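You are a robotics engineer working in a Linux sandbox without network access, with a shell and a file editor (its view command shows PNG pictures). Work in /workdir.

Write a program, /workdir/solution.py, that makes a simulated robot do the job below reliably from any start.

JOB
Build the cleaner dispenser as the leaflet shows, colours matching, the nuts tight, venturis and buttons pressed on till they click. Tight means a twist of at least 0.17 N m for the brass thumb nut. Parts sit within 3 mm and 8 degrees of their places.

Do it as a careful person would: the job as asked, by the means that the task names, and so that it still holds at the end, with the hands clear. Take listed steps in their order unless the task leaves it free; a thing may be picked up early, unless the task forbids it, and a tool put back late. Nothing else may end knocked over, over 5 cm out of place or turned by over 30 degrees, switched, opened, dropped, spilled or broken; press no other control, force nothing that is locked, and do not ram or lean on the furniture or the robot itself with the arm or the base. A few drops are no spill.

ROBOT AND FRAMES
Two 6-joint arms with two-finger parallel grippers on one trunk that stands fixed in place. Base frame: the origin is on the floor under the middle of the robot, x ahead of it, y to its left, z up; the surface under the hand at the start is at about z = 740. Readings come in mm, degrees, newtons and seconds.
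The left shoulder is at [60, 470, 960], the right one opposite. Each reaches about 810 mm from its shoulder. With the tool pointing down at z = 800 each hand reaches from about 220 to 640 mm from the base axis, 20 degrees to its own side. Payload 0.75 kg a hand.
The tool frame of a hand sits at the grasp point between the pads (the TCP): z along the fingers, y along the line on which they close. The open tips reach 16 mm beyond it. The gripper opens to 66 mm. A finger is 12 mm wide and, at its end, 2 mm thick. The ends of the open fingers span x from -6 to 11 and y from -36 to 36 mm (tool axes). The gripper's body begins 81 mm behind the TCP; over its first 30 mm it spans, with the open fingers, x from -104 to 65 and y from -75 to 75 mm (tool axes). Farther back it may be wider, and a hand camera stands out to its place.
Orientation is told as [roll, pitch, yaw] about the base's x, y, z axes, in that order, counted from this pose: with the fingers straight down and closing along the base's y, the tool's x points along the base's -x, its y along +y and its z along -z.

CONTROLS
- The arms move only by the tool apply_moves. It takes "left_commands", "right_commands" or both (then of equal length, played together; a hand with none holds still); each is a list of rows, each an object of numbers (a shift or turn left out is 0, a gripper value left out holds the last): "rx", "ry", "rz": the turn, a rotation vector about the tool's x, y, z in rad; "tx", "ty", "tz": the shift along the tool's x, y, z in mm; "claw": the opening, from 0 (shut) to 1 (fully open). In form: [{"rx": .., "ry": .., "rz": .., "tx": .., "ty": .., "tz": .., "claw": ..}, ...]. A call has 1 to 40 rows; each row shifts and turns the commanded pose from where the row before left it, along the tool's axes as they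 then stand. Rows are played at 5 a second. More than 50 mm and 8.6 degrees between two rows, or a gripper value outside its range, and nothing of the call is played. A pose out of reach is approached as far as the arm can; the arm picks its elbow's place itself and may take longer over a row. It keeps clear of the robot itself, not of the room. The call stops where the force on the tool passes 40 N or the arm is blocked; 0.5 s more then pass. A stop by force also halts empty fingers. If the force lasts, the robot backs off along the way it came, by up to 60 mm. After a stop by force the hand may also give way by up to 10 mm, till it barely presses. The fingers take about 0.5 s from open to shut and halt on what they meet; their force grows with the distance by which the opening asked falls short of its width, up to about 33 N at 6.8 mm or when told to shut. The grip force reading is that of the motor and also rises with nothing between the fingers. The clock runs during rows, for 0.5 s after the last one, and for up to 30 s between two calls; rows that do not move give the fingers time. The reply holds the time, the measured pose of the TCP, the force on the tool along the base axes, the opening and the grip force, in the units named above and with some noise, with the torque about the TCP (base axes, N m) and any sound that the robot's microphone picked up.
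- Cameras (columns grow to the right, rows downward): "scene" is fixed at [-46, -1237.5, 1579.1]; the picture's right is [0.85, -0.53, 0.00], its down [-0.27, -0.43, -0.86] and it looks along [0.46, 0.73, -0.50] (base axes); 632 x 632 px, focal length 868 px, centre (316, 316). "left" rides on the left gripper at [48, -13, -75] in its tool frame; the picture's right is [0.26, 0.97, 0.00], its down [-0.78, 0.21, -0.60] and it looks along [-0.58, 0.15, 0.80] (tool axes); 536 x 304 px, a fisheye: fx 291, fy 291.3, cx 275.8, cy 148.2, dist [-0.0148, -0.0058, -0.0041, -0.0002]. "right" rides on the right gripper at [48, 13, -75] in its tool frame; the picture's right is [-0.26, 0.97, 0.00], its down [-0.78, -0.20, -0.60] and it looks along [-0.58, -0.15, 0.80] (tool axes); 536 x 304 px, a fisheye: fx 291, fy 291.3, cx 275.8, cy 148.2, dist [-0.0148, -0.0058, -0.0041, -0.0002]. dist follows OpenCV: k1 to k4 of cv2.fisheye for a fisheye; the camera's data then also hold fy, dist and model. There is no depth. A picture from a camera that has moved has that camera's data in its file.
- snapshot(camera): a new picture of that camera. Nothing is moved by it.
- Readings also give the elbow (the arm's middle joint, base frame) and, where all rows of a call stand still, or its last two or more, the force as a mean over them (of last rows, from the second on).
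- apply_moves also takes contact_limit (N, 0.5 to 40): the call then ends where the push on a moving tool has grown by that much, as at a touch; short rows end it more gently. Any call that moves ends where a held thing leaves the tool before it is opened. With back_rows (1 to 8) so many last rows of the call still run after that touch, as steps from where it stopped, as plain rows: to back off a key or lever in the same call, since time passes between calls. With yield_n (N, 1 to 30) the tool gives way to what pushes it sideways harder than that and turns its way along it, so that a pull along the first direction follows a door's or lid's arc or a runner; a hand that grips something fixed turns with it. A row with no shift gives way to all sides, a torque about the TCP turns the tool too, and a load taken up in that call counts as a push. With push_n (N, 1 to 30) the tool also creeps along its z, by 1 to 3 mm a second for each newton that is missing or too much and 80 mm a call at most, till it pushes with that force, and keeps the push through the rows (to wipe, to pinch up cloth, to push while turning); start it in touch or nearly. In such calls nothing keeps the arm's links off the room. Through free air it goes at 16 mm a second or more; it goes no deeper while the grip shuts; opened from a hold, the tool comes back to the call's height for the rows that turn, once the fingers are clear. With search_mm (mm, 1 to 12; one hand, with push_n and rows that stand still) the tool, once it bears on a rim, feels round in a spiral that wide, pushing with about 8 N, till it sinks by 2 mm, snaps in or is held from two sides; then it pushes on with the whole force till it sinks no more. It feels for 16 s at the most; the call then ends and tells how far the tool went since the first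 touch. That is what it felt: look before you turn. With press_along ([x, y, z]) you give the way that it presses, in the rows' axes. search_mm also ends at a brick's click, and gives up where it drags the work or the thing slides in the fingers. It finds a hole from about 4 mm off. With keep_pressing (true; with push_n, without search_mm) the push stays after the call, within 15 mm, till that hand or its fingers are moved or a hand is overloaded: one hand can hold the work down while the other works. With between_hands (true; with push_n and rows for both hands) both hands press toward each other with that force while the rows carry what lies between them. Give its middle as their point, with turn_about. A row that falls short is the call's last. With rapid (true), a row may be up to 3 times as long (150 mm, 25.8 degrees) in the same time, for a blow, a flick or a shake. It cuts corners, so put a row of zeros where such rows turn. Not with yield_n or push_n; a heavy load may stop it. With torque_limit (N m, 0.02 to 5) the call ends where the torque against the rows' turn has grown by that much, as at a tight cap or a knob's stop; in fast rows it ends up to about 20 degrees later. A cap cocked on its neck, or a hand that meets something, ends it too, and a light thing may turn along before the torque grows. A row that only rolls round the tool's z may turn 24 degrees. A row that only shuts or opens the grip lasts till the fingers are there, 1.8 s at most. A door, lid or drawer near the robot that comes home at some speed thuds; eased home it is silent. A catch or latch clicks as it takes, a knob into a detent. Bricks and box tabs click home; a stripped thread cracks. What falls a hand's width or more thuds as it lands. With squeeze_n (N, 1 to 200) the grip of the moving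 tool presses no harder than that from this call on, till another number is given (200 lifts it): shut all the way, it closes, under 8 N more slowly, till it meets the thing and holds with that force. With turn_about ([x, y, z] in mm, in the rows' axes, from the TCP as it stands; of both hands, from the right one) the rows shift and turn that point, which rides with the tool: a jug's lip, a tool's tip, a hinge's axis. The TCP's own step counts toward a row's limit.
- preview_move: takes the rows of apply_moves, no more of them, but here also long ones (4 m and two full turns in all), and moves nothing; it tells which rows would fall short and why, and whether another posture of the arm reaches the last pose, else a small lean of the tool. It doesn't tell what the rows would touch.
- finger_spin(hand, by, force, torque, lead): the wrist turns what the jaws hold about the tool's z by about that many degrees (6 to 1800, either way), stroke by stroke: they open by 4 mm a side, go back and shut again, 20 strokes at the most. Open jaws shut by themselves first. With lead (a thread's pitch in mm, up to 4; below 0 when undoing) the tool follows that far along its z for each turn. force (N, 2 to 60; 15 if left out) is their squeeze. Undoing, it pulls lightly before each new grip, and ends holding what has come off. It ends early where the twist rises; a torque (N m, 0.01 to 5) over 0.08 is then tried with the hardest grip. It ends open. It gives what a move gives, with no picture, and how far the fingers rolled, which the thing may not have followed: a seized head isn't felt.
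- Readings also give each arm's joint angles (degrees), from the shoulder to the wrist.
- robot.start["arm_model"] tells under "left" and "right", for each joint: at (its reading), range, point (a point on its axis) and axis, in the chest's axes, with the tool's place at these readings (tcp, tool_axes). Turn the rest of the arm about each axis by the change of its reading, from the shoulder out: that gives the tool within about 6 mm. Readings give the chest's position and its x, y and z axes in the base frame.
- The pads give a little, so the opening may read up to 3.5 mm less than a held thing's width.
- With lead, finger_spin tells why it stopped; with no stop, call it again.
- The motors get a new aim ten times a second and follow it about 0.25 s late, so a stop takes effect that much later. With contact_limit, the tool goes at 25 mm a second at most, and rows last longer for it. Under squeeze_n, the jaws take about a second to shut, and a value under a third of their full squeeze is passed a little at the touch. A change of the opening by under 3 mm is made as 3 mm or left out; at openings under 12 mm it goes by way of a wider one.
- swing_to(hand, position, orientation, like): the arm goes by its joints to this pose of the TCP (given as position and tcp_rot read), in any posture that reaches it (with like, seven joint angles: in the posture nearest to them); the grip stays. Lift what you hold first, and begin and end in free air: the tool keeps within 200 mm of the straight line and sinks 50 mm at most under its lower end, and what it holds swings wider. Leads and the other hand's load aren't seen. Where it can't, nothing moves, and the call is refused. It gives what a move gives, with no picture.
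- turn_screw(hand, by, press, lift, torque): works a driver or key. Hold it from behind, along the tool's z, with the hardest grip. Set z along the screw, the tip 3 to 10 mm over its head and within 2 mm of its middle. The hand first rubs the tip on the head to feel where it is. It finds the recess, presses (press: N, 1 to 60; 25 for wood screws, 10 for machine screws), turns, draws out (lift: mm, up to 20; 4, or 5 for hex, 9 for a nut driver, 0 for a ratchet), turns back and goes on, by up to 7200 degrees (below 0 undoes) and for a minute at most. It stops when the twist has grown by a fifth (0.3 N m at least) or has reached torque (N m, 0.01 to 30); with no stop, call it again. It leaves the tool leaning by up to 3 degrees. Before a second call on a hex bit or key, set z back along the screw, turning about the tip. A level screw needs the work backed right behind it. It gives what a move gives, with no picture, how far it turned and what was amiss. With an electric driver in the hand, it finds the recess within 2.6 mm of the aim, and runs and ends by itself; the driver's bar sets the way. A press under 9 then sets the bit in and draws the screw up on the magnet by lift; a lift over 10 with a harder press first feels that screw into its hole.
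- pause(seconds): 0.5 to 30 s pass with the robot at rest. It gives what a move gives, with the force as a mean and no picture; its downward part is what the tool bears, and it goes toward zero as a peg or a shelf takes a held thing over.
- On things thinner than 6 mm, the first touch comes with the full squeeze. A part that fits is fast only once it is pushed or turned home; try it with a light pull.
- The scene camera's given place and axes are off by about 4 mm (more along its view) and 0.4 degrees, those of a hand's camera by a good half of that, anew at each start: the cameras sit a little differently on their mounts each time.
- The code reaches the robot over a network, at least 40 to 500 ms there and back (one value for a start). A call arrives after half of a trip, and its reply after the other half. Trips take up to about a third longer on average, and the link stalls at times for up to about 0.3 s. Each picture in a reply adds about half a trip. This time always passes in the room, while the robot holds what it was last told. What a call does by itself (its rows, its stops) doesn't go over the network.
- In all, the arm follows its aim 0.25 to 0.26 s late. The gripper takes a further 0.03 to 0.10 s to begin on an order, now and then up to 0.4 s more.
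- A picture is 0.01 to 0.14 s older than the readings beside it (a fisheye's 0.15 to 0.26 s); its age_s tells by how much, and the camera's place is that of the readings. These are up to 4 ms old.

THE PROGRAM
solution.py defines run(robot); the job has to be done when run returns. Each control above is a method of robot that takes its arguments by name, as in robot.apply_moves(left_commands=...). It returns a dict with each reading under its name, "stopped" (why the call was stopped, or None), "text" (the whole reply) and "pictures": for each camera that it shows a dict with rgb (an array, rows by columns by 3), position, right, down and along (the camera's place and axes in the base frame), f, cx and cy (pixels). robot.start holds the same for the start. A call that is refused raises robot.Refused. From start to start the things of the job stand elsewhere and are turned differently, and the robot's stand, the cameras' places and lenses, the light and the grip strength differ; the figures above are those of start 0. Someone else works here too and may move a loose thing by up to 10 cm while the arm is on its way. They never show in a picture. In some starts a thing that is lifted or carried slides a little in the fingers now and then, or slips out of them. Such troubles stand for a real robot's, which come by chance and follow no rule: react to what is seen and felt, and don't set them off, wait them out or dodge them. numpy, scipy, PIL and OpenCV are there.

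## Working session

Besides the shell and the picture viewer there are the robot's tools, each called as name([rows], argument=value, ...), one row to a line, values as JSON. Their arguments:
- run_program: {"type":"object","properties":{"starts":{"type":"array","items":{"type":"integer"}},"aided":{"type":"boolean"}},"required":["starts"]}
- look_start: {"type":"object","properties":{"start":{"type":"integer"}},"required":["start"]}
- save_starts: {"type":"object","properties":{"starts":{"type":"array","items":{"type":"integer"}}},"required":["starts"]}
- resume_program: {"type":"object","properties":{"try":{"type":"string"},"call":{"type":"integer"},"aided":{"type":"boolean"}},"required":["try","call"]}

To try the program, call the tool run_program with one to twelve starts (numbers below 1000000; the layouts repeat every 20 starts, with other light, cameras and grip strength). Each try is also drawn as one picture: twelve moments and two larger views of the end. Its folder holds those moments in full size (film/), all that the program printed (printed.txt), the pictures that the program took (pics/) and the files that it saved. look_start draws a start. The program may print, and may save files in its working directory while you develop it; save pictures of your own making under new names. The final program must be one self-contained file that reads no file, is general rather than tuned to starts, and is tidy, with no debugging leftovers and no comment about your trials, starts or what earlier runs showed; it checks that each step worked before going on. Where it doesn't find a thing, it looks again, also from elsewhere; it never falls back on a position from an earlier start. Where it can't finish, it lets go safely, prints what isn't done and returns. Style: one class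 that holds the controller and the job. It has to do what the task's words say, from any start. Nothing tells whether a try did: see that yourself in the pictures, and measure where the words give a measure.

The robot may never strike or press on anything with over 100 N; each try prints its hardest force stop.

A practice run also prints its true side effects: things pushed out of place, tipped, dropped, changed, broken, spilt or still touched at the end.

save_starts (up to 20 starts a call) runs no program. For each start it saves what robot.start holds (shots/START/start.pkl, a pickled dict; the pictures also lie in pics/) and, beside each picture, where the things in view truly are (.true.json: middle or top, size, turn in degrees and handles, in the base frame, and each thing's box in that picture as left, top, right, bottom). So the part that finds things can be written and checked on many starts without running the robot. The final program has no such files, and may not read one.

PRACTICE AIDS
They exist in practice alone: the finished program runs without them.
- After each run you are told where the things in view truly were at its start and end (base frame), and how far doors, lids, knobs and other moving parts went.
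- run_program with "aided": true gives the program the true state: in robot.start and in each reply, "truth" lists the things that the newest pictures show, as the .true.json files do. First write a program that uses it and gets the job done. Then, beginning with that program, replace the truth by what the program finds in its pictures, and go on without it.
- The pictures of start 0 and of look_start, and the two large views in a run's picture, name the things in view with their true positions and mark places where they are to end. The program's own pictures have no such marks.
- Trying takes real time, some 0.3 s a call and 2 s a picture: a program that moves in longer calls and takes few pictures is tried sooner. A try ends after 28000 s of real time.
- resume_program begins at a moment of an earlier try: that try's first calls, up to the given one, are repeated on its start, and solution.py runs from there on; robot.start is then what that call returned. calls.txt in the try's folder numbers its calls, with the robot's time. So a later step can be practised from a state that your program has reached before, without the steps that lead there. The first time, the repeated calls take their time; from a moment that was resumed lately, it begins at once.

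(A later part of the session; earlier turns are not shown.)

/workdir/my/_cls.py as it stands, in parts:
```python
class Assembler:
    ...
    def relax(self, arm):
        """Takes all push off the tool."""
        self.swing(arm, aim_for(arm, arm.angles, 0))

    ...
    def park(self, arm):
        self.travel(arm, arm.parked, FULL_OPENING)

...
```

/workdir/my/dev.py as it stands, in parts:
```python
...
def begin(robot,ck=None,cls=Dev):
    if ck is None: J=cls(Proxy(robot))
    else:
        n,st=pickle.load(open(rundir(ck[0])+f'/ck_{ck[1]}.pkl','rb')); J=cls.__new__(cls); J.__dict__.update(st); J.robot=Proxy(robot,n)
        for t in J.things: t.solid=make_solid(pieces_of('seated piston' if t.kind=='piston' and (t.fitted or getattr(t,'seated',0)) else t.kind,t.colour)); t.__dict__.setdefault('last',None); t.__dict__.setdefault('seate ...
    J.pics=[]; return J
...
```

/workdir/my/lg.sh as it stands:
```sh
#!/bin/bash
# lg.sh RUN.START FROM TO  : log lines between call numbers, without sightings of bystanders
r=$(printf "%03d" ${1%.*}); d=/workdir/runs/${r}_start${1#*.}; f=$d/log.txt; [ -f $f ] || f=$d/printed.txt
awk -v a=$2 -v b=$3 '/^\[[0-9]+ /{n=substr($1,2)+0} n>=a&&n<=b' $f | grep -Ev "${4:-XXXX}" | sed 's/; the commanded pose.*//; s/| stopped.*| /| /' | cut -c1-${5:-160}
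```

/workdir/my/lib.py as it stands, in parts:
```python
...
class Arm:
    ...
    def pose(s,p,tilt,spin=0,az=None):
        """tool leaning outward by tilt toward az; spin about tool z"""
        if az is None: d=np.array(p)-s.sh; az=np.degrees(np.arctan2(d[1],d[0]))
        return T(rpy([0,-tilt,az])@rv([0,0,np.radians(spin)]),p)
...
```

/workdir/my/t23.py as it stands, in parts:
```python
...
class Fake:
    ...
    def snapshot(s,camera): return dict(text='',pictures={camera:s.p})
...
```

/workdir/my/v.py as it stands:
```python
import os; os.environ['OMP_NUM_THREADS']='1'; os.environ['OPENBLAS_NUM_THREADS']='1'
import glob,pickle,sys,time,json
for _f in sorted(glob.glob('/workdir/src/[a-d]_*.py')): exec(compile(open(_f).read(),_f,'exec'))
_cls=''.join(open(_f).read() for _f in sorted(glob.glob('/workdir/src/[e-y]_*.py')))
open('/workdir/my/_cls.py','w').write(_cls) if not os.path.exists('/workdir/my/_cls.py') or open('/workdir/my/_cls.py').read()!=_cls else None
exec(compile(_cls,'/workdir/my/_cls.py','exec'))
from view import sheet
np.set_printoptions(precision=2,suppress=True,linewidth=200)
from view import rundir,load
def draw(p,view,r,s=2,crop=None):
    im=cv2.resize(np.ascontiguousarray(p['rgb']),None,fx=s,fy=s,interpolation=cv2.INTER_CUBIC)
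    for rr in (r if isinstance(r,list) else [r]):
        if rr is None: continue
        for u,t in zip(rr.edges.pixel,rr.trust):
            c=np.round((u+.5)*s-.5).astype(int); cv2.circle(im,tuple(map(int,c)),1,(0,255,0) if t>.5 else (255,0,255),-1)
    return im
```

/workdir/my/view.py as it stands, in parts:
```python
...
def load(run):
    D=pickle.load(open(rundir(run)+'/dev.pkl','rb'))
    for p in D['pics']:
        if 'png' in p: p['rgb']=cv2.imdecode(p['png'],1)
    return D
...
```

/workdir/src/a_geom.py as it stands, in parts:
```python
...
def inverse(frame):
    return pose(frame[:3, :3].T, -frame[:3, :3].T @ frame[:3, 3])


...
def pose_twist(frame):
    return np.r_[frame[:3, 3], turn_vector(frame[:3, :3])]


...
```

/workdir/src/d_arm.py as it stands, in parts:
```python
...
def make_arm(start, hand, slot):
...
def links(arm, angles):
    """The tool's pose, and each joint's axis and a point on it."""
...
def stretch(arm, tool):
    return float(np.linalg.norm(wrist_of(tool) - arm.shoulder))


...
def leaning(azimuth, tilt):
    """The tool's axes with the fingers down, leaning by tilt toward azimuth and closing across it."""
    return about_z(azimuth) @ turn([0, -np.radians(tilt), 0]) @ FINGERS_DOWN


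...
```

```bash
cd /workdir; grep -n "setback: stopped" runs/044_start113/log.txt; L=$(grep -n "setback: stopped" runs/044_start113/log.txt | cut -d: -f1); sed -n "$((L-12)),$((L+40))p" runs/044_start113/log.txt | cut -c1-150; cat my/view.py; cd my; python3 view.py 44.100 "[79,80,101,108,109,113]" 3 1
```

```text
564:setback: stopped in row 33 (left hand): the held thing left the tool; the commanded pose is now the measured one
[953 1547s]     turned to -163.7 lim 0.17 Tz 0.15 open 23.2 in tool [-1.9, 1.3, 10.8] [2.3, -2.3, -2.9]
[960 1559s]   see 136 nut brass (0.72, 42, 3.2) d(tool) [0.8, -1.8, 1.3]
[963 1562s]     settle miss [-0.1, 0.4, 0.3]
[964 1564s]     nut [-109.3, 46.7, 49.6] chassis [293.7, 8.7, 740.0, -111.1, 0.1] in tool [0.2, 0.1, 11.9]
[965 1572s] apply_moves | stopped in row 32 (left hand): the torque grew by the amount asked; the commanded pose is now the measured one | stopped in 
[965 1572s]     turned to -92.5 lim 0.17 Tz -0.27 open 23.4 in tool [-3.0, -2.8, 11.1] [3.0, -1.5, 1.2]
[972 1581s]   see 137 nut brass (0.74, 45, 2.8) d(tool) [-2.2, 0.5, 0.4]
[975 1584s]     settle miss [1.5, -0.8, 0.2]
[978 1587s]     settle miss [0.3, -0.6, 0.3]
[979 1589s]     nut [-109.3, 46.7, 49.3] chassis [295.1, 8.7, 740.0, -111.4, 0.1] in tool [8.6, 0.2, 11.9]
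[980 1598s] apply_moves | stopped in row 33 (left hand): the held thing left the tool; the commanded pose is now the measured one | stopped in row 33 
[980 1598s]     turned to -19.5 lim 0.26 Tz 0.02 open 0.0 in tool [12.8, 1.3, 12.5] [1.7, -1.5, 0.1]
setback: stopped in row 33 (left hand): the held thing left the tool; the commanded pose is now the measured one
[984 1604s] RECOVER [('left', 37.0, None), ('right', 65.6, None)] pic 138
[989 1612s]     settle miss [0.1, -0.4, -0.1]
[990 1612s]   see 138 chassis steel (0.65, 237, 0.3) d(tool) [7.7, -0.0, -0.2]
[993 1618s]   see 139 nut brass (0.72, 46, 1.4) d(tool) [1.3, -0.8, 0.7]
[996 1622s]     settle miss [-1.4, 1.6, -0.9]
[999 1625s]     settle miss [-0.6, 1.1, 0.3]
[1000 1626s]     nut [-109.3, 46.7, 48.6] chassis [291.0, 14.0, 740.0, -110.0, 0.0] in tool [1.0, 0.5, 11.4]
[1001 1628s] apply_moves | stopped in row 3 (left hand): the torque grew by the amount asked; the commanded pose is now the measured one | stopped in 
[1001 1628s]     turned to 147.9 lim 0.17 Tz -0.32 open 23.2 in tool [-1.6, 0.0, 11.5] [2.2, -2.1, 1.1]
[1008 1637s]   see 140 nut brass (0.74, 44, 1.1) d(tool) [1.4, 0.5, -0.4]
[1011 1640s]     settle miss [1.3, -0.8, 0.0]
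[1012 1642s]     nut [-109.3, 46.7, 48.9] chassis [290.4, 14.5, 740.0, -109.8, 0.0] in tool [9.1, -0.1, 11.5]
[1013 1645s] apply_moves | stopped in row 8 (left hand): the torque grew by the amount asked; the commanded pose is now the measured one | stopped in 
[1013 1645s]     turned to 17.6 lim 0.26 Tz -0.15 open 23.4 in tool [9.1, -0.2, 11.5] [1.5, -2.8, 0.6]
[1017 1651s] CK install_nut_brass_-110.0 pic 141
[1017 1651s] STEP install_nut_brass_110.0
[1018 1656s] pick right nut brass [452.8, -282.6, 740.0, 15.1, 0.0] tilt 0 w 24.0 cost 0.8
[1021 1662s]     settle miss [-2.9, -0.4, -1.9]
[1022 1662s]   see 141 nut brass (0.83, 42, 0.1) d(tool) [0.0, -0.3, -0.2]
[1025 1666s]     settle miss [-0.4, 0.3, -0.8]
[1026 1667s]   held 23.4 pt [3.4, 0.0, 11.2]
[1029 1673s]     settle miss [0.0, -0.0, -0.8] rel [-0.0, 0.1, 17.8, 0.6, 2.5, 0.0]
[1030 1673s]   see 142 nut brass (0.74, 39, 1.4) d(tool) [0.1, -0.1, -0.5]
[1030 1673s]   see 142 chassis steel (0.58, 217, 0.6) d(tool) [0.3, 0.3, 0.2]
[1033 1677s]     settle miss [0.1, -0.3, 0.4] rel [0.3, 0.3, 13.0, 0.4, 1.6, -0.2]
[1035 1679s]     settle miss [0.3, -0.1, 0.5] rel [-0.0, 0.3, 4.1, 0.2, 0.4, 0.0]
[1037 1681s]     settle miss [-0.1, -0.6, 1.2] rel [0.6, 0.1, -0.3, 0.0, -0.1, 0.0]
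[1037 1681s]   leaving [0.6, 0.1, -0.3, 0.0, -0.1, 0.0]
[1042 1687s]   see 143 chassis steel (0.62, 260, 1.4) d(tool) [0.0, -0.3, -0.2]
[1042 1687s]   see 143 nut brass (0.84, 43, 0.9) d(tool) [0.6, 0.1, -0.2]
[1042 1687s]   left nut brass [0.5, -0.2, 0.1, 0.2, 0.3, -0.0]
[1045 1693s]     settle miss [0.3, 0.3, -0.1]
[1046 1693s]   see 144 chassis steel (0.61, 261, 1.7) d(tool) [0.2, -0.4, 0.2]
[1049 1698s]   see 145 nut brass (0.78, 46, 1.0) d(tool) [1.1, 0.1, -0.2]
[1052 1701s]     settle miss [-0.6, -0.6, -0.6]
[1053 1703s]     nut [110.4, 46.7, 53.7] chassis [290.7, 14.9, 740.0, -109.9, 0.0] in tool [4.5, -0.6, 11.1]
[1054 1716s]     turned to 165.1 lim 0.17 Tz 0.12 open 23.7 in tool [5.1, 0.6, 10.9] [-0.5, 2.2, -1.4]
[1061 1728s]   see 146 nut brass (0.81, 48, 0.1) d(tool) [0.3, 0.3, 0.2]
[1064 1732s]     settle miss [-0.4, -0.1, 0.1]
[1065 1733s]     nut [110.4, 46.6, 53.5] chassis [290.9, 14.9, 740.0, -109.8, 0.0] in tool [3.4, -0.7, 11.7]
import sys,pickle,numpy as np,cv2
from PIL import Image
def sheet(ims,cols,scale=1,name='my/a.png',labels=None):
    ims=[cv2.resize(np.ascontiguousarray(i),None,fx=scale,fy=scale,interpolation=cv2.INTER_CUBIC) for i in ims]
    H=max(i.shape[0] for i in ims);W=max(i.shape[1] for i in ims)
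    rows=(len(ims)+cols-1)//cols; o=np.zeros((rows*H,cols*W,3),np.uint8)
    for k,i in enumerate(ims):
        if labels: cv2.putText(i,str(labels[k]),(4,14),0,.5,(255,255,0),1,cv2.LINE_AA)
        o[k//cols*H:k//cols*H+i.shape[0],k%cols*W:k%cols*W+i.shape[1]]=i
    Image.fromarray(o).save(name if name.startswith('/') else '/workdir/'+name)
import glob
def rundir(run):
    r,_,s=str(run).partition('.'); return glob.glob(f'/workdir/runs/{int(r):03d}_start{s or "*"}')[0]
def load(run):
    D=pickle.load(open(rundir(run)+'/dev.pkl','rb'))
    for p in D['pics']:
        if 'png' in p: p['rgb']=cv2.imdecode(p['png'],1)
    return D
if __name__=='__main__':
    # RUN "[idx]" cols scale [crop] [nofit]
    import glob
    D=load(sys.argv[1])['pics']
    ix=[i%len(D) for i in eval(sys.argv[2]) if i<len(D)]; s=float(sys.argv[4]); ims=[]
    for i in ix:
        im=cv2.resize(np.ascontiguousarray(D[i]['rgb']),None,fx=s,fy=s,interpolation=cv2.INTER_CUBIC)
        if 'nofit' not in sys.argv:
            for px,tr in D[i].get('fits',[]):
                for u,t in zip(px,tr): cv2.circle(im,tuple(map(int,np.round((u+.5)*s-.5))),0 if s<1.5 else 1,(0,255,0) if t>.5 else (255,0,255),-1)
        if 'crop' in sys.argv: im=im[:int(200*s),int(160*s):int(390*s)]
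        ims.append(im)
    sheet(ims,int(sys.argv[3]),1,labels=[f"{i} {D[i].get('tag','')}" for i in ix])
```

View /workdir/my/a.png

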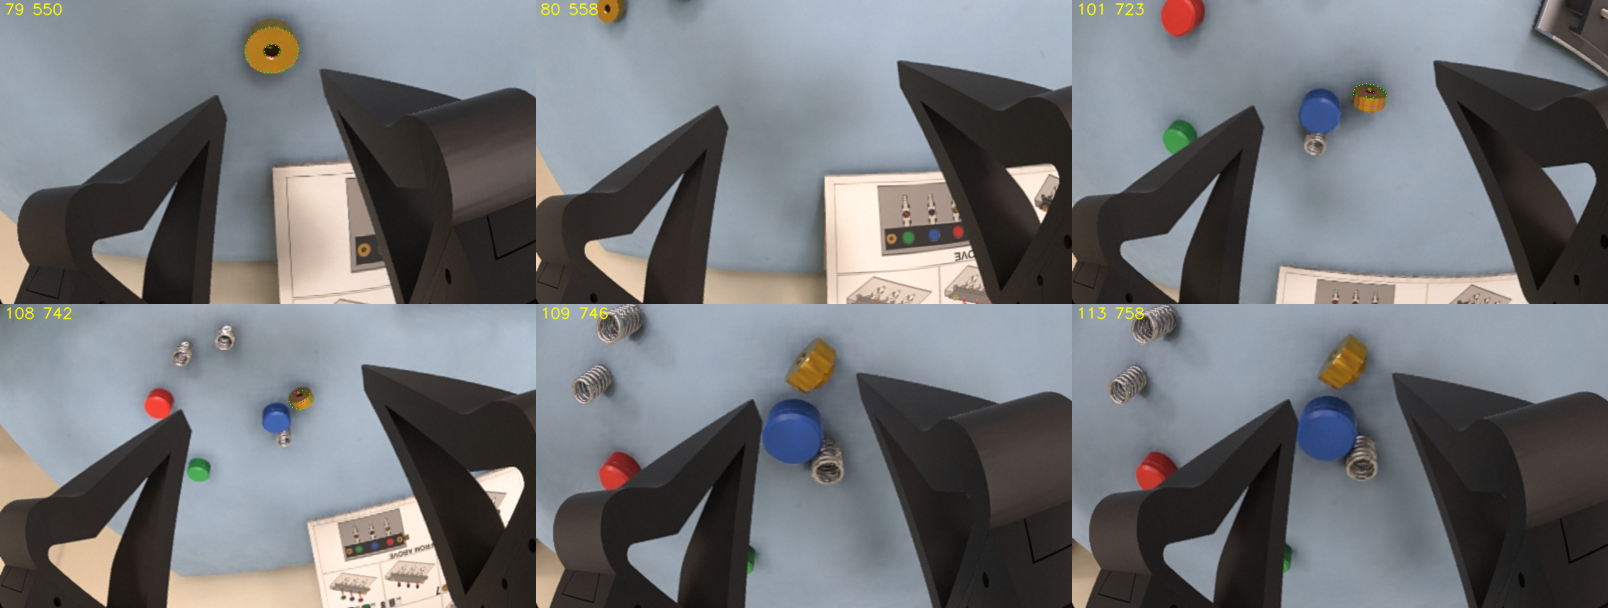

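```bash
cd /workdir; for s in 101 106 108 109 110 113 119; do echo "== $s"; grep -E "STEP install_nut|\]     nut \[|turned to" runs/044_start$s/log.txt | python3 -c "
import sys,re
o=''
for l in sys.stdin:
    if 'STEP' in l: o+='\n'; continue
    t=re.search(r'in tool \[([-\d.]+), ([-\d.]+)',l)
    if 'turned' in l:
        m=re.search(r'turned to ([-\d.]+) lim ([\d.]+) Tz ([-\d.]+)',l); o+=f'>{t[1]}@{float(m[1]):.0f}/{m[2][1:]}  '
    else: o+='z'+re.search(r'nut \[[^,]*,[^,]*, ([\d.]+)',l)[1]+' '+t[1]
print(o.strip())"; done; echo; my/lg.sh 44.103 270 290 "see [0-9]+ (spring|button|tip|pist|rack)" 170 | head -30; L=$(grep -n "setback: out" runs/044_start106/log.txt | head -1| cut -d: -f1); sed -n "$((L-8)),$((L+26))p" runs/044_start106/log.txt | cut -c1-190
```

```text
== 101
z54.2 3.1>3.8@-162/.17  z53.9 2.9>3.4@-162/.17  z53.5 2.4>2.3@-162/.17  z52.5 2.3>2.3@-162/.17  z51.9 1.1>1.8@-162/.17  z51.1 2.5>3.0@-162/.17  z50.1 2.2>1.7@-135/.17  z49.2 7.0>7.1@16/.26  
z54.0 3.3>3.5@164/.17  z53.8 2.4>2.8@164/.17  z52.9 1.7>2.5@164/.17  z51.9 1.3>2.7@164/.17  z51.1 0.1>2.2@164/.17  z50.4 0.8>2.0@164/.17  z49.4 -0.5>0.6@96/.17  z49.4 4.1>4.1@-24/.26
== 106
z54.0 3.1>3.5@-159/.17  z53.6 3.3>3.4@-160/.17  z53.1 2.2>3.0@-159/.17  z52.1 1.2>1.8@-160/.17  z51.2 1.3>1.7@-159/.17  z50.5 1.4>1.3@-159/.17  z49.5 1.7>3.9@-98/.17  z48.8 7.8>7.2@20/.26  
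z54.1 4.5>4.4@158/.17  z53.6 3.1>2.9@158/.17  z52.8 1.2>2.5@158/.17  z52.0 0.9>1.3@158/.17  z51.3 0.8>1.9@158/.17  z50.6 1.0>1.5@158/.17  z49.4 0.4>1.9@78/.17  z49.2 4.9>6.0@-12/.26
== 108
z54.2 4.2>3.7@-163/.17  z53.6 2.2>2.1@-164/.17  z52.8 1.4>1.3@-163/.17  z52.2 0.9>0.6@-163/.17  z51.5 0.8>0.0@-163/.17  z50.8 -0.6>-0.9@-163/.17  z49.6 0.7>0.3@-66/.17  z49.6 8.3>9.1@18/.26  
z54.0 3.7>3.9@165/.17  z53.7 3.0>3.4@165/.17  z53.0 3.1>3.5@165/.17  z52.1 2.8>3.2@165/.17  z51.4 3.0>4.0@165/.17  z50.4 1.8>3.1@165/.17  z49.4 2.6>4.1@84/.17  z48.9 3.1>4.0@-16/.26
== 109
z53.9 3.5>3.6@-160/.17  z53.5 3.2>3.1@-159/.17  z53.1 1.8>1.6@-160/.17  z52.0 2.3>1.7@-159/.17  z51.2 2.9>2.3@-160/.17  z50.5 1.9>1.7@-160/.17  z49.8 2.7>4.6@-105/.17  z49.0 6.7>7.2@14/.26  
z54.4 4.4>4.2@162/.17  z54.1 3.3>3.6@163/.17  z53.2 1.2>2.9@163/.17  z52.3 1.6>2.2@163/.17  z51.2 0.1>1.1@163/.17  z50.4 0.1>1.8@163/.17  z49.5 0.7>3.4@80/.17  z49.2 4.9>6.5@-8/.26
== 110
z53.9 3.6>3.2@-162/.17  z53.5 2.8>3.1@-161/.17  z53.1 2.4>3.1@-162/.17  z52.2 2.0>2.2@-162/.17  z51.6 1.6>2.8@-162/.17  z51.2 2.9>3.1@-161/.17  z49.9 1.7>3.1@-103/.17  z49.0 6.0>5.6@16/.26  
z54.7 3.6>3.5@162/.17  z54.4 3.0>3.6@162/.17  z53.3 1.5>2.0@163/.17  z52.4 -0.2>1.6@163/.17  z51.6 0.4>0.8@162/.17  z50.8 0.1>1.5@162/.17  z49.9 -0.2>1.6@90/.17  z49.8 5.4>6.5@6/.26
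== 113
z53.8 1.8>2.3@-163/.17  z53.6 1.1>0.8@-164/.17  z52.8 0.9>-0.1@-163/.17  z51.9 0.8>-0.6@-163/.17  z51.3 -0.1>-1.3@-164/.17  z50.7 -0.4>-1.9@-164/.17  z49.6 0.2>-3.0@-92/.17  z49.3 8.6>12.8@-20/.26  z48.6 1.0>-1.6@148/.17  z48.9 9.1>9.1@18/.26  
z53.7 4.5>5.1@165/.17  z53.5 3.4>3.7@165/.17  z52.7 2.6>3.2@165/.17  z52.0 3.4>4.1@165/.17  z51.0 2.8>3.7@165/.17  z50.3 1.8>2.8@165/.17  z49.5 2.4>2.4@78/.17  z48.8 3.3>3.8@-15/.26
== 119
z54.0 2.6>2.6@-159/.17  z53.5 2.5>2.7@-159/.17  z53.1 2.3>2.0@-159/.17  z52.5 2.4>2.5@-158/.17  z51.4 2.2>1.5@-158/.17  z50.7 3.0>2.9@-158/.17  z49.8 2.0>0.5@-76/.17  z49.1 7.2>7.8@11/.26  
z54.2 3.8>4.2@164/.17  z54.0 4.1>4.9@164/.17  z53.0 4.5>5.5@164/.17  z52.3 3.6>4.7@164/.17  z51.6 2.7>4.0@164/.17  z50.6 3.6>4.7@164/.17  z50.0 2.6>3.9@94/.17  z49.3 2.4>2.5@-23/.26

[271 492s] apply_moves | None | left hand out of reach, approached as far as the arm can: row 1 (row 1: the arm would meet the robot's body; short by 10.0 mm and 1.0 degr
[271 492s]     settle miss [-4.5, 0.7, 9.6]
setback: out of reach
[271 492s] RECOVER [('left', 32.7, None), ('right', 65.6, None)] pic 50
[273 495s] pick left venturi white [257.6, 180.4, 740.0, -89.9, 0.0] tilt 12 w 20 cost 7.0
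[276 500s]     settle miss [0.2, 0.0, 0.4]
[277 500s]   see 50 venturi white (0.69, 113, 0.4) d(tool) [-0.5, -0.4, -0.1]
[280 503s] apply_moves | None | left hand out of reach, approached as far as the arm can: row 1 (row 1: the arm would meet the robot's body; short by 9.0 mm and 1.0 degre
[280 503s]     settle miss [-5.1, 0.4, 8.5]
setback: out of reach
[280 503s] RECOVER [('left', 32.7, None), ('right', 65.6, None)] pic 51
[282 506s] pick left venturi white [258.1, 180.0, 740.0, -89.9, 0.0] tilt 12 w 20 cost 7.0
[285 511s]     settle miss [0.2, 0.4, -0.6]
[286 511s]   see 51 venturi white (0.7, 113, 0.1) d(tool) [0.1, 0.1, -0.1]
[289 514s] apply_moves | None | left hand out of reach, approached as far as the arm can: row 1 (row 1: the arm would meet the robot's body; short by 8.0 mm and 1.0 degre
[289 514s]     settle miss [-5.4, 0.2, 8.2]
setback: out of reach
[289 514s] RECOVER [('left', 32.7, None), ('right', 65.6, None)] pic 52
[652 1083s] STEP install_nut_brass_110.0
[653 1088s] pick right nut brass [683.2, -189.1, 740.0, -0.0, 0.0] tilt 28 w 24.0 cost 9.1
[656 1096s]     settle miss [0.0, 1.9, 1.3]
[657 1096s]   see 91 nut brass (0.76, 40, 0.4) d(tool) [0.2, -0.0, -0.5]
[660 1100s]     settle miss [0.5, -0.3, 0.5]
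[661 1102s]   held 23.8 pt [4.1, 0.0, 12.3]
[661 1102s] set_down [380.0, -315.0, 740.0, 0.0, 0.0]
[662 1107s] apply_moves | None | right hand out of reach, approached as far as the arm can: row 22 (row 22: the arm can't take that pose from this posture; short by 5.0 mm and 2.0 degrees)
setback: out of reach
[662 1107s] RECOVER [('left', 65.9, None), ('right', 23.8, 'nut')] pic 92
[664 1110s] set_down [380.0, -315.0, 740.0, 0.0, 0.0]
[665 1112s] apply_moves | None | right hand out of reach, approached as far as the arm can: row 2 (row 2: the arm can't take that pose from this posture; short by 16.0 mm and 3.0 degrees)
setback: out of reach
[665 1112s] RECOVER [('left', 65.9, None), ('right', 23.8, 'nut')] pic 92
[667 1115s] set_down [380.0, -315.0, 740.0, 0.0, 0.0]
[669 1118s]   see 92 nut brass (0.7, 40, 0.0) d(tool) [-0.1, 0.0, 0.0]
[672 1122s]     settle miss [-0.5, 2.4, 1.1]
[675 1126s]   see 93 nut brass (0.76, 41, 1.0) d(tool) [-0.8, 0.3, -0.2]
[675 1126s]   lies [379.9, -312.2, 740.0, 0.8, 0.0]
[675 1126s] pick right nut brass [379.9, -312.2, 740.0, 0.8, 0.0] tilt 0 w 24.0 cost 0.8
[676 1127s] apply_moves | None | right hand out of reach, approached as far as the arm can: row 2 (row 2: the arm can't take that pose from this posture; short by 20.0 mm and 3.0 degrees)
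setback: out of reach
[676 1127s] RECOVER [('left', 65.9, None), ('right', 36.9, None)] pic 94
[678 1130s] apply_moves | None | right hand out of reach, approached as far as the arm can: row 2 (row 2: the arm can't take that pose from this posture; short by 8.0 mm and 1.0 degrees)
[678 1130s] pick right nut brass [379.9, -312.2, 740.0, 0.8, 0.0] tilt 0 w 24.0 cost 0.8
[681 1136s]     settle miss [-2.4, -2.0, -4.1]
[682 1136s]   see 94 nut brass (0.82, 43, 0.9) d(tool) [1.5, -0.2, -0.2]
[685 1140s]     settle miss [-2.7, -1.0, -0.5]
[688 1143s]     settle miss [-1.1, -0.7, -0.5]
[689 1145s]   held 23.8 pt [2.3, 0.0, 11.5]
[692 1151s]     settle miss [0.8, -0.0, 1.0] rel [-0.1, 0.8, 19.6, 1.4, 2.2, -0.2]
[693 1151s]   see 95 nut brass (0.66, 39, 0.2) d(tool) [0.3, 0.2, -0.5]
[693 1151s]   see 95 chassis steel (0.6, 211, 1.1) d(tool) [0.7, 0.3, 0.0]
[696 1155s]     settle miss [-0.4, 1.0, 0.2] rel [-0.9, -0.5, 12.8, 1.1, 1.1, 0.2]
[699 1158s]     settle miss [0.5, -0.7, -0.1] rel [0.7, 0.5, 12.5, 1.0, 1.2, 0.0]
```

```bash
cd /workdir; L=$(grep -n "STEP install_nut_brass_-110" runs/044_start108/log.txt | head -1| cut -d: -f1); sed -n "$((L+14)),$((L+75))p" runs/044_start108/log.txt | cut -c1-150 | sed 's/; the commanded.*//'; grep -n "" runs/044_start108/calls.txt | sed -n '915,925p' | cut -c1-200
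```

```text
[774 1156s]   see 117 chassis steel (0.7, 52, 2.3) d(tool) [0.5, -0.2, 0.1]
[774 1156s]   see 117 nut brass (0.66, 30, 2.2) d(tool) [0.8, -0.4, -0.4]
[774 1156s]   left nut brass [0.8, 0.2, 0.1, 0.5, 0.5, 0.0]
[778 1168s]     settle miss [-0.7, 0.9, -1.8]
[779 1168s]   see 118 chassis steel (0.57, 294, 0.3) d(tool) [-0.1, -0.0, 0.1]
[782 1172s]   see 119 nut brass (0.75, 43, 1.4) d(tool) [0.5, -0.7, -0.9]
[785 1175s]     settle miss [-0.7, 1.2, -0.7]
[786 1177s]     nut [-109.1, 47.1, 54.2] chassis [290.4, 4.9, 740.0, -107.1, 0.0] in tool [4.2, -0.2, 10.9]
[787 1186s]     turned to -163.1 lim 0.17 Tz 0.11 open 23.4 in tool [3.7, 0.6, 10.2] [-1.0, 0.0, -3.2]
[794 1197s]   see 120 nut brass (0.79, 48, 0.6) d(tool) [-0.1, -0.0, 0.7]
[797 1200s]     settle miss [-0.7, 0.3, 0.2]
[798 1201s]     nut [-109.1, 47.0, 53.6] chassis [290.5, 5.0, 740.0, -107.1, 0.0] in tool [2.2, -0.1, 11.7]
[799 1210s]     turned to -163.5 lim 0.17 Tz 0.12 open 23.8 in tool [2.1, 0.6, 10.7] [-1.0, 0.3, -5.5]
[806 1221s]   see 121 nut brass (0.81, 49, 0.7) d(tool) [0.1, -0.5, 0.9]
[809 1224s]     settle miss [-0.5, 0.0, -0.8]
[810 1225s]     nut [-109.1, 47.0, 52.8] chassis [290.8, 5.1, 740.0, -107.2, 0.0] in tool [1.4, -0.1, 10.8]
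[811 1234s]     turned to -163.2 lim 0.17 Tz 0.1 open 23.8 in tool [1.3, 0.7, 9.7] [0.7, -1.7, -4.8]
[818 1245s]   see 122 nut brass (0.83, 50, 0.8) d(tool) [0.4, -0.7, 0.6]
[821 1248s]     settle miss [0.7, 0.3, 0.2]
[822 1249s]     nut [-109.1, 47.0, 52.2] chassis [291.4, 5.1, 740.0, -107.3, 0.0] in tool [0.9, 0.1, 11.7]
[823 1263s]     turned to -163.2 lim 0.17 Tz 0.09 open 23.1 in tool [0.6, 1.4, 10.8] [0.6, 0.5, -3.3]
[830 1274s]   see 123 nut brass (0.78, 45, 1.3) d(tool) [-0.1, -1.1, 0.9]
[833 1277s]     settle miss [-0.2, -0.4, -0.5]
[834 1278s]     nut [-109.1, 46.9, 51.5] chassis [292.1, 5.7, 740.0, -107.4, 0.0] in tool [0.8, 0.1, 11.3]
[835 1287s]     turned to -162.9 lim 0.17 Tz 0.11 open 23.1 in tool [0.0, 1.2, 10.9] [1.2, 0.0, -3.6]
[842 1298s]   see 124 nut brass (0.72, 43, 1.8) d(tool) [0.7, -1.4, 0.8]
[845 1301s]     settle miss [0.5, 0.1, 0.4]
[846 1303s]     nut [-109.1, 46.9, 50.8] chassis [293.1, 5.8, 740.0, -107.6, 0.0] in tool [-0.6, 1.3, 11.9]
[847 1312s]     turned to -163.4 lim 0.17 Tz 0.11 open 23.1 in tool [-0.9, 2.2, 10.9] [0.0, 0.0, -5.7]
[854 1322s]   see 125 nut brass (0.71, 43, 4.2) d(tool) [0.3, -2.2, 1.3]
[857 1325s]     settle miss [-0.3, -0.1, -0.1]
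[858 1327s]     nut [-109.1, 46.9, 49.6] chassis [294.6, 6.5, 740.0, -107.8, 0.0] in tool [0.7, 0.4, 11.5]
[859 1334s] apply_moves | stopped in row 29 (left hand): the torque grew by the amount asked
[859 1334s]     turned to -66.5 lim 0.17 Tz -0.17 open 23.4 in tool [0.3, -1.1, 11.0] [2.5, -1.2, 0.5]
[866 1342s]   see 126 nut brass (0.75, 46, 0.4) d(tool) [-0.1, 0.8, 0.1]
[869 1345s]     settle miss [0.3, -0.3, 0.5]
[870 1347s]     nut [-109.1, 46.9, 49.6] chassis [295.0, 7.1, 740.0, -107.8, 0.0] in tool [8.3, -0.2, 11.9]
[871 1350s] apply_moves | stopped in row 7 (left hand): the torque grew by the amount asked
[871 1350s]     turned to 18.4 lim 0.26 Tz -0.08 open 23.4 in tool [9.1, -0.4, 11.7] [2.5, -3.0, 0.7]
[875 1355s] CK install_nut_brass_-110.0 pic 127
[875 1355s] STEP install_nut_brass_110.0
[876 1360s] pick right nut brass [559.5, -343.4, 740.0, 0.1, 0.0] tilt 0 w 24.0 cost 0.8
[879 1366s]     settle miss [-2.2, -0.5, -1.3]
[880 1366s]   see 127 nut brass (0.81, 38, 0.0) d(tool) [0.0, 0.0, -0.1]
[883 1369s]     settle miss [0.0, 0.7, 0.3]
[884 1371s]   held 23.8 pt [3.8, 0.0, 12.3]
[887 1378s]     settle miss [0.3, -0.6, -2.2] rel [0.5, 0.5, 16.4, 0.8, 2.0, 0.1]
[888 1378s]   see 128 nut brass (0.65, 35, 0.5) d(tool) [0.0, 0.0, -0.4]
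[888 1378s]   see 128 chassis steel (0.56, 204, 1.7) d(tool) [0.2, 0.5, -0.0]
[891 1381s]     settle miss [-0.9, -0.1, -0.6] rel [0.4, -0.9, 12.0, 0.3, 1.6, -0.2]
[894 1384s]     settle miss [0.1, -0.7, -0.5] rel [0.7, 0.3, 12.1, 0.4, 1.4, 0.2]
[897 1386s]     settle miss [-0.9, -0.4, -0.3] rel [0.7, -0.7, 12.3, 0.5, 1.5, -0.3]
[900 1389s]     settle miss [-0.0, 0.4, 0.3] rel [-0.4, -0.2, 12.9, 0.5, 1.6, 0.4]
[902 1391s]     settle miss [-0.3, -0.1, 0.1] rel [0.2, -0.2, 3.7, 0.1, 0.3, -0.1]
[904 1393s]     settle miss [-0.4, -0.1, 1.0] rel [0.2, -0.3, -0.5, -0.1, -0.2, -0.1]
[904 1393s]   leaving [0.2, -0.3, -0.5, -0.1, -0.2, -0.1]
[909 1399s]   see 129 chassis steel (0.61, 229, 1.0) d(tool) [-0.1, -0.0, 0.1]
[909 1399s]   see 129 nut brass (0.83, 42, 1.5) d(tool) [0.8, 0.1, -0.1]
[909 1399s]   left nut brass [0.7, -0.2, 0.0, 0.2, 0.3, 0.0]
[912 1404s]     settle miss [0.4, 0.5, 0.3]
[913 1404s]   see 130 chassis steel (0.6, 244, 1.4) d(tool) [-0.0, -0.2, -0.0]
[916 1408s]   see 131 nut brass (0.75, 43, 1.6) d(tool) [1.2, -0.1, -0.8]
915:915 1408.0 s pause
916:916 1408.0 s snapshot
917:917 1408.9 s swing_to
918:918 1409.7 s swing_to
919:919 1410.8 s pause
920:920 1412.3 s apply_moves
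921:921 1422.7 s apply_moves
922:922 1423.5 s swing_to
923:923 1424.5 s pause
924:924 1426.1 s apply_moves
925:925 1427.8 s apply_moves
```

```bash
cd /workdir; sed -n '866,871p' runs/044_start108/calls.txt; cat > solution.py <<'E'
import numpy as np, pickle
def run(robot):
    P=[]
    def show(tag,r): print(tag,r['left_position'],r['left_tcp_rot'],r['left_joint angles'],r['left_contact_force'],r['left_torque'],r['left_gripper_width'],r['left_gripper_force'])
    def snap(): P.append(robot.snapshot(camera='left')['pictures']['left'])
    show('start',robot.start); snap()
    show('zero',robot.apply_moves(left_commands=[{'tx':0.0}]*4))
    for w in (32,28,25):
        show(f'w{w}',robot.apply_moves(left_commands=[{'claw':w/66}]+[{'tx':0.0}]*3))
    snap()
    show('shut',robot.apply_moves(left_commands=[{'claw':0.0}]+[{'tx':0.0}]*3)); snap()
    show('pause',robot.pause(seconds=2)); 
    show('open',robot.apply_moves(left_commands=[{'claw':37/66}]+[{'tx':0.0}]*3)); snap()
    pickle.dump(dict(pics=P),open('dev.pkl','wb'))
E
```

```text
866 1342.3 s snapshot
867 1343.3 s swing_to
868 1344.1 s swing_to
869 1345.1 s pause
870 1346.7 s apply_moves
871 1349.8 s apply_moves
```

resume_program(try="044_start108", call=869, aided=true)

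```text
start 108: the program ran to its end; ended at 1357 s after 11 calls; force stops 0; side effects: none; picture: runs/045_start108/film.png
truly, at the start (base frame, mm): dispenser chassis middle [563.0, -21.0, 771.0], turned -105.0 degrees; red piston middle [495.0, 185.0, 770.0], turned 128.0 degrees; yellow metering tip middle [682.0, 243.0, 758.0], turned 55.0 degrees; return spring middle [403.0, -150.0, 751.0], turned 104.0 degrees; blue piston middle [456.0, 311.0, 770.0], turned 75.0 degrees; purple metering tip middle [728.0, 308.0, 758.0], turned 55.0 degrees; return spring middle [472.0, -247.0, 751.0], turned 65.0 degrees; green piston middle [592.0, 191.0, 770.0], turned 125.0 degrees; orange metering tip middle [705.0, 275.0, 758.0], turned 55.0 degrees; return spring middle [386.0, -346.0, 751.0], turned 121.0 degrees; valve cover middle [659.0, -361.0, 747.0], turned -92.0 degrees; venturi middle [378.0, 159.0, 756.0], turned -92.0 degrees; red push button middle [513.0, -401.0, 749.0], turned 115.0 degrees; venturi middle [500.0, 233.0, 756.0], turned -90.0 degrees; blue push button middle [537.0, -219.0, 749.0], turned 61.0 degrees; venturi middle [554.0, 369.0, 756.0], turned -76.0 degrees
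truly, at the end (base frame, mm): dispenser chassis middle [300.0, 12.0, 771.0], turned -109.0 degrees; red piston middle [362.0, 54.0, 790.0], turned 109.0 degrees; yellow metering tip middle [310.0, 72.0, 785.0], turned 21.0 degrees; return spring middle [409.0, -213.0, 751.0], turned 89.0 degrees; blue piston middle [340.0, -10.0, 790.0], turned 26.0 degrees; purple metering tip middle [287.0, 8.0, 785.0], turned 4.0 degrees; return spring middle [472.0, -247.0, 751.0], turned 65.0 degrees; green piston middle [318.0, -75.0, 790.0], turned 92.0 degrees; orange metering tip middle [266.0, -56.0, 785.0], turned 7.0 degrees; return spring middle [386.0, -346.0, 751.0], turned 121.0 degrees; valve cover middle [340.0, -9.0, 779.0], turned -109.0 degrees; venturi middle [303.0, 74.0, 764.0], turned -109.0 degrees; red push button middle [513.0, -401.0, 749.0], turned 115.0 degrees; venturi middle [259.0, -55.0, 764.0], turned -109.0 degrees; blue push button middle [537.0, -219.0, 749.0], turned 61.0 degrees; venturi middle [281.0, 10.0, 764.0], turned -109.0 degrees
start [380.4, 87.9, 809.4] [-2.0, -1.1, -22.9] [49.5, 38.2, 0.0, 81.9, 1.6, 58.1, 25.8] [-5.7, 5.2, 1.3] [0.01, 0.06, 0.09] 37.3 0.1
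zero [380.6, 87.8, 809.4] [-2.0, -1.2, -22.8] [49.5, 38.2, 0.0, 81.8, 1.6, 58.1, 25.8] [-5.9, 5.4, 2.3] [0.0, 0.02, 0.09] 37.3 0.2
w32 [381.5, 87.7, 809.5] [-2.1, -1.3, -22.9] [49.4, 38.2, 0.0, 81.8, 1.6, 57.9, 25.6] [-3.1, 1.8, 1.1] [0.04, 0.05, 0.09] 32.3 0.1
w28 [381.0, 88.1, 809.7] [-2.0, -1.0, -23.0] [49.4, 38.2, 0.0, 81.7, 1.6, 58.3, 25.5] [-5.8, 6.7, 1.7] [-0.02, -0.06, 0.05] 28.4 0.1
w25 [381.8, 87.5, 809.8] [-2.1, -1.3, -23.0] [49.4, 38.3, 0.0, 81.6, 1.6, 58.1, 25.5] [-4.2, 2.5, 0.8] [0.01, 0.1, 0.09] 25.4 0.0
shut [382.0, 87.7, 809.7] [-2.1, -1.1, -23.1] [49.3, 38.3, 0.0, 81.5, 1.6, 58.3, 25.4] [-4.7, 6.0, 2.0] [0.05, -0.16, 0.06] 23.1 33.1
pause [382.0, 87.7, 809.7] [-2.1, -1.1, -23.1] [49.3, 38.4, 0.0, 81.4, 1.7, 58.4, 25.3] [-4.5, 4.3, 1.7] [-0.02, -0.09, 0.07] 23.1 32.9
open [382.5, 87.1, 809.7] [-2.2, -1.3, -23.1] [49.3, 38.4, 0.0, 81.4, 1.7, 58.2, 25.3] [-1.1, 1.5, 1.2] [0.02, 0.05, 0.09] 37.3 0.1
```

```bash
cd /workdir; python3 - <<'E'
import sys; sys.path.insert(0,'my')
from v import *
D=load('44.106'); m=D['start']['arm_model']['right']
for k in ('at','range','point','axis'): print(k,np.round(m[k],1).tolist())
arm=make_arm(D['start'],'right',0)
for i in (91,92,93,94): print(i,np.degrees(D['pics'][i]['angles']).round(1), round(stretch(arm,links(arm,D['pics'][i]['angles'])[0])))
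for e in (100,110,120,130,140,150,160):
    a=np.radians([0,0,e,0,40,0]); print(e,round(stretch(arm,links(arm,a)[0])))
E
cat > solution.py <<'E'
import sys; sys.path.insert(0,'/workdir/my')
from dev import *
import re
def run(robot):
    J=begin(robot); a=J.left
    J.relax(J.right); J.park(J.right); J.relax(a)
    here=links(a,a.aim)[0]
    for z,az,tilt in ((755,0,0),(755,0,12),(755,0,24),(755,-45,0),(755,-45,24),(755,-90,0),(755,-90,24),(850,0,0),(850,0,24),(755,45,0),(755,90,0)):
        out=[]
        for y in (-100,0,100,180,260,340):
            T=pose(leaning(az,tilt),[440,y,z]); d=pose_twist(inverse(here)@T)
            rows=[dict(zip(("tx","ty","tz","rx","ry","rz"),map(float,d)))]
            s=T[:3,:3].T@[-10,0,0]; rows+=[dict(tx=float(s[0]),ty=float(s[1]),tz=float(s[2]))]*30
            r=robot.preview_move(left_commands=rows); t=r['text']
            m=re.search(r'rows? (\d+)',t)
            out.append(f"{440-10*(int(m[1])-1) if m else '-'}{'B' if 'body' in t else 'P' if 'posture' in t else '?'}")
            if (z,az,tilt,y)==(755,0,12,180): print(t[:500])
        print(z,az,tilt,out)
E
```

```text
at [60.0, 11.4, 0.0, 70.6, -0.0, 99.2, 59.8]
range [[-175.0, 175.0], [-104.0, 70.0], [0.0, 0.0], [2.0, 178.0], [-175.0, 175.0], [-105.0, 126.0], [-175.0, 175.0]]
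point [[60.0, -470.0, -48.0], [60.0, -470.0, 0.0], [60.0, -470.0, 0.0], [118.8, -368.0, 282.3], [217.7, -196.4, 310.0], [267.2, -110.6, 323.9], [266.1, -112.5, 219.2]]
axis [[0.0, 0.0, 1.0], [-0.9, 0.5, 0.0], [0.0, 0.0, 0.0], [-0.9, 0.5, 0.0], [0.5, 0.9, 0.1], [-0.9, 0.5, -0.0], [-0.0, -0.0, -1.0]]
91 [ 23.2  58.   49.2   5.3  47.7 -12.4] 573
92 [  24.4   15.2  141.3  143.5    7.8 -151.3] 256
93 [  24.3   10.   144.1  105.8    6.3 -114.3] 242
94 [ 26.2  19.6 118.6   0.8  45.8  -8.4] 359
100 433
110 394
120 353
130 309
140 262
150 213
160 163
```

run_program(starts=[103], aided=true)

```text
start 103: the program ran to its end; ended at 15 s after 71 calls; force stops 0; side effects: none; picture: runs/046_start103/film.png
truly, at the start (base frame, mm): dispenser chassis middle [559.0, -23.0, 771.0], turned -70.0 degrees; red piston middle [657.0, 205.0, 770.0], turned 93.0 degrees; yellow metering tip middle [664.0, 255.0, 758.0], turned 85.0 degrees; return spring middle [328.0, -165.0, 751.0], turned 70.0 degrees; blue piston middle [581.0, 347.0, 770.0], turned 62.0 degrees; purple metering tip middle [671.0, 335.0, 758.0], turned 85.0 degrees; return spring middle [440.0, -266.0, 751.0], turned 118.0 degrees; green piston middle [597.0, 188.0, 770.0], turned 109.0 degrees; orange metering tip middle [667.0, 295.0, 758.0], turned 85.0 degrees; return spring middle [389.0, -317.0, 751.0], turned 100.0 degrees; valve cover middle [684.0, -375.0, 747.0], turned -78.0 degrees; venturi middle [359.0, 124.0, 756.0], turned -83.0 degrees; red push button middle [593.0, -397.0, 749.0], turned 84.0 degrees; venturi middle [358.0, 209.0, 756.0], turned -114.0 degrees; blue push button middle [537.0, -251.0, 749.0], turned 96.0 degrees; venturi middle [515.0, 208.0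, 756.0], turned -97.0 degrees
truly, at the end (base frame, mm): dispenser chassis middle [559.0, -23.0, 771.0], turned -70.0 degrees; red piston middle [657.0, 205.0, 770.0], turned 93.0 degrees; yellow metering tip middle [664.0, 255.0, 758.0], turned 85.0 degrees; return spring middle [328.0, -165.0, 751.0], turned 70.0 degrees; blue piston middle [581.0, 347.0, 770.0], turned 62.0 degrees; purple metering tip middle [671.0, 335.0, 758.0], turned 85.0 degrees; return spring middle [440.0, -266.0, 751.0], turned 118.0 degrees; green piston middle [597.0, 188.0, 770.0], turned 109.0 degrees; orange metering tip middle [667.0, 295.0, 758.0], turned 85.0 degrees; return spring middle [389.0, -317.0, 751.0], turned 100.0 degrees; valve cover middle [684.0, -375.0, 747.0], turned -78.0 degrees; venturi middle [359.0, 124.0, 756.0], turned -83.0 degrees; red push button middle [593.0, -397.0, 749.0], turned 84.0 degrees; venturi middle [358.0, 209.0, 756.0], turned -114.0 degrees; blue push button middle [537.0, -251.0, 749.0], turned 96.0 degrees; venturi middle [515.0, 208.0, 756.0], turned -97.0 degrees
755 0 0 ['440P', '440P', '230B', '230B', '230B', '230B']
left hand would fall short: row 20, 21, 22, 23, 24, 25, 26, 27, 28, 29, 30, 31 (row 20: the arm would meet the robot's body; short by 9.0 mm and 0.0 degrees; no clear posture reaches the last pose from here)
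755 0 12 ['440P', '250B', '250B', '250B', '250B', '250B']
755 0 24 ['440P', '260B', '260B', '260B', '260B', '260B']
755 -45 0 ['440P', '440P', '230B', '230B', '230B', '230B']
755 -45 24 ['440P', '260B', '260B', '260B', '260P', '260B']
755 -90 0 ['440P', '440P', '250B', '250B', '250B', '250B']
755 -90 24 ['440P', '250B', '250B', '250B', '250B', '250B']
850 0 0 ['440P', '440P', '180B', '180B', '180B', '180B']
850 0 24 ['440P', '170B', '170B', '170B', '170B', '180B']
755 45 0 ['440P', '440P', '230B', '230B', '230B', '230B']
755 90 0 ['440P', '440P', '250B', '250B', '250B', '250B']
```

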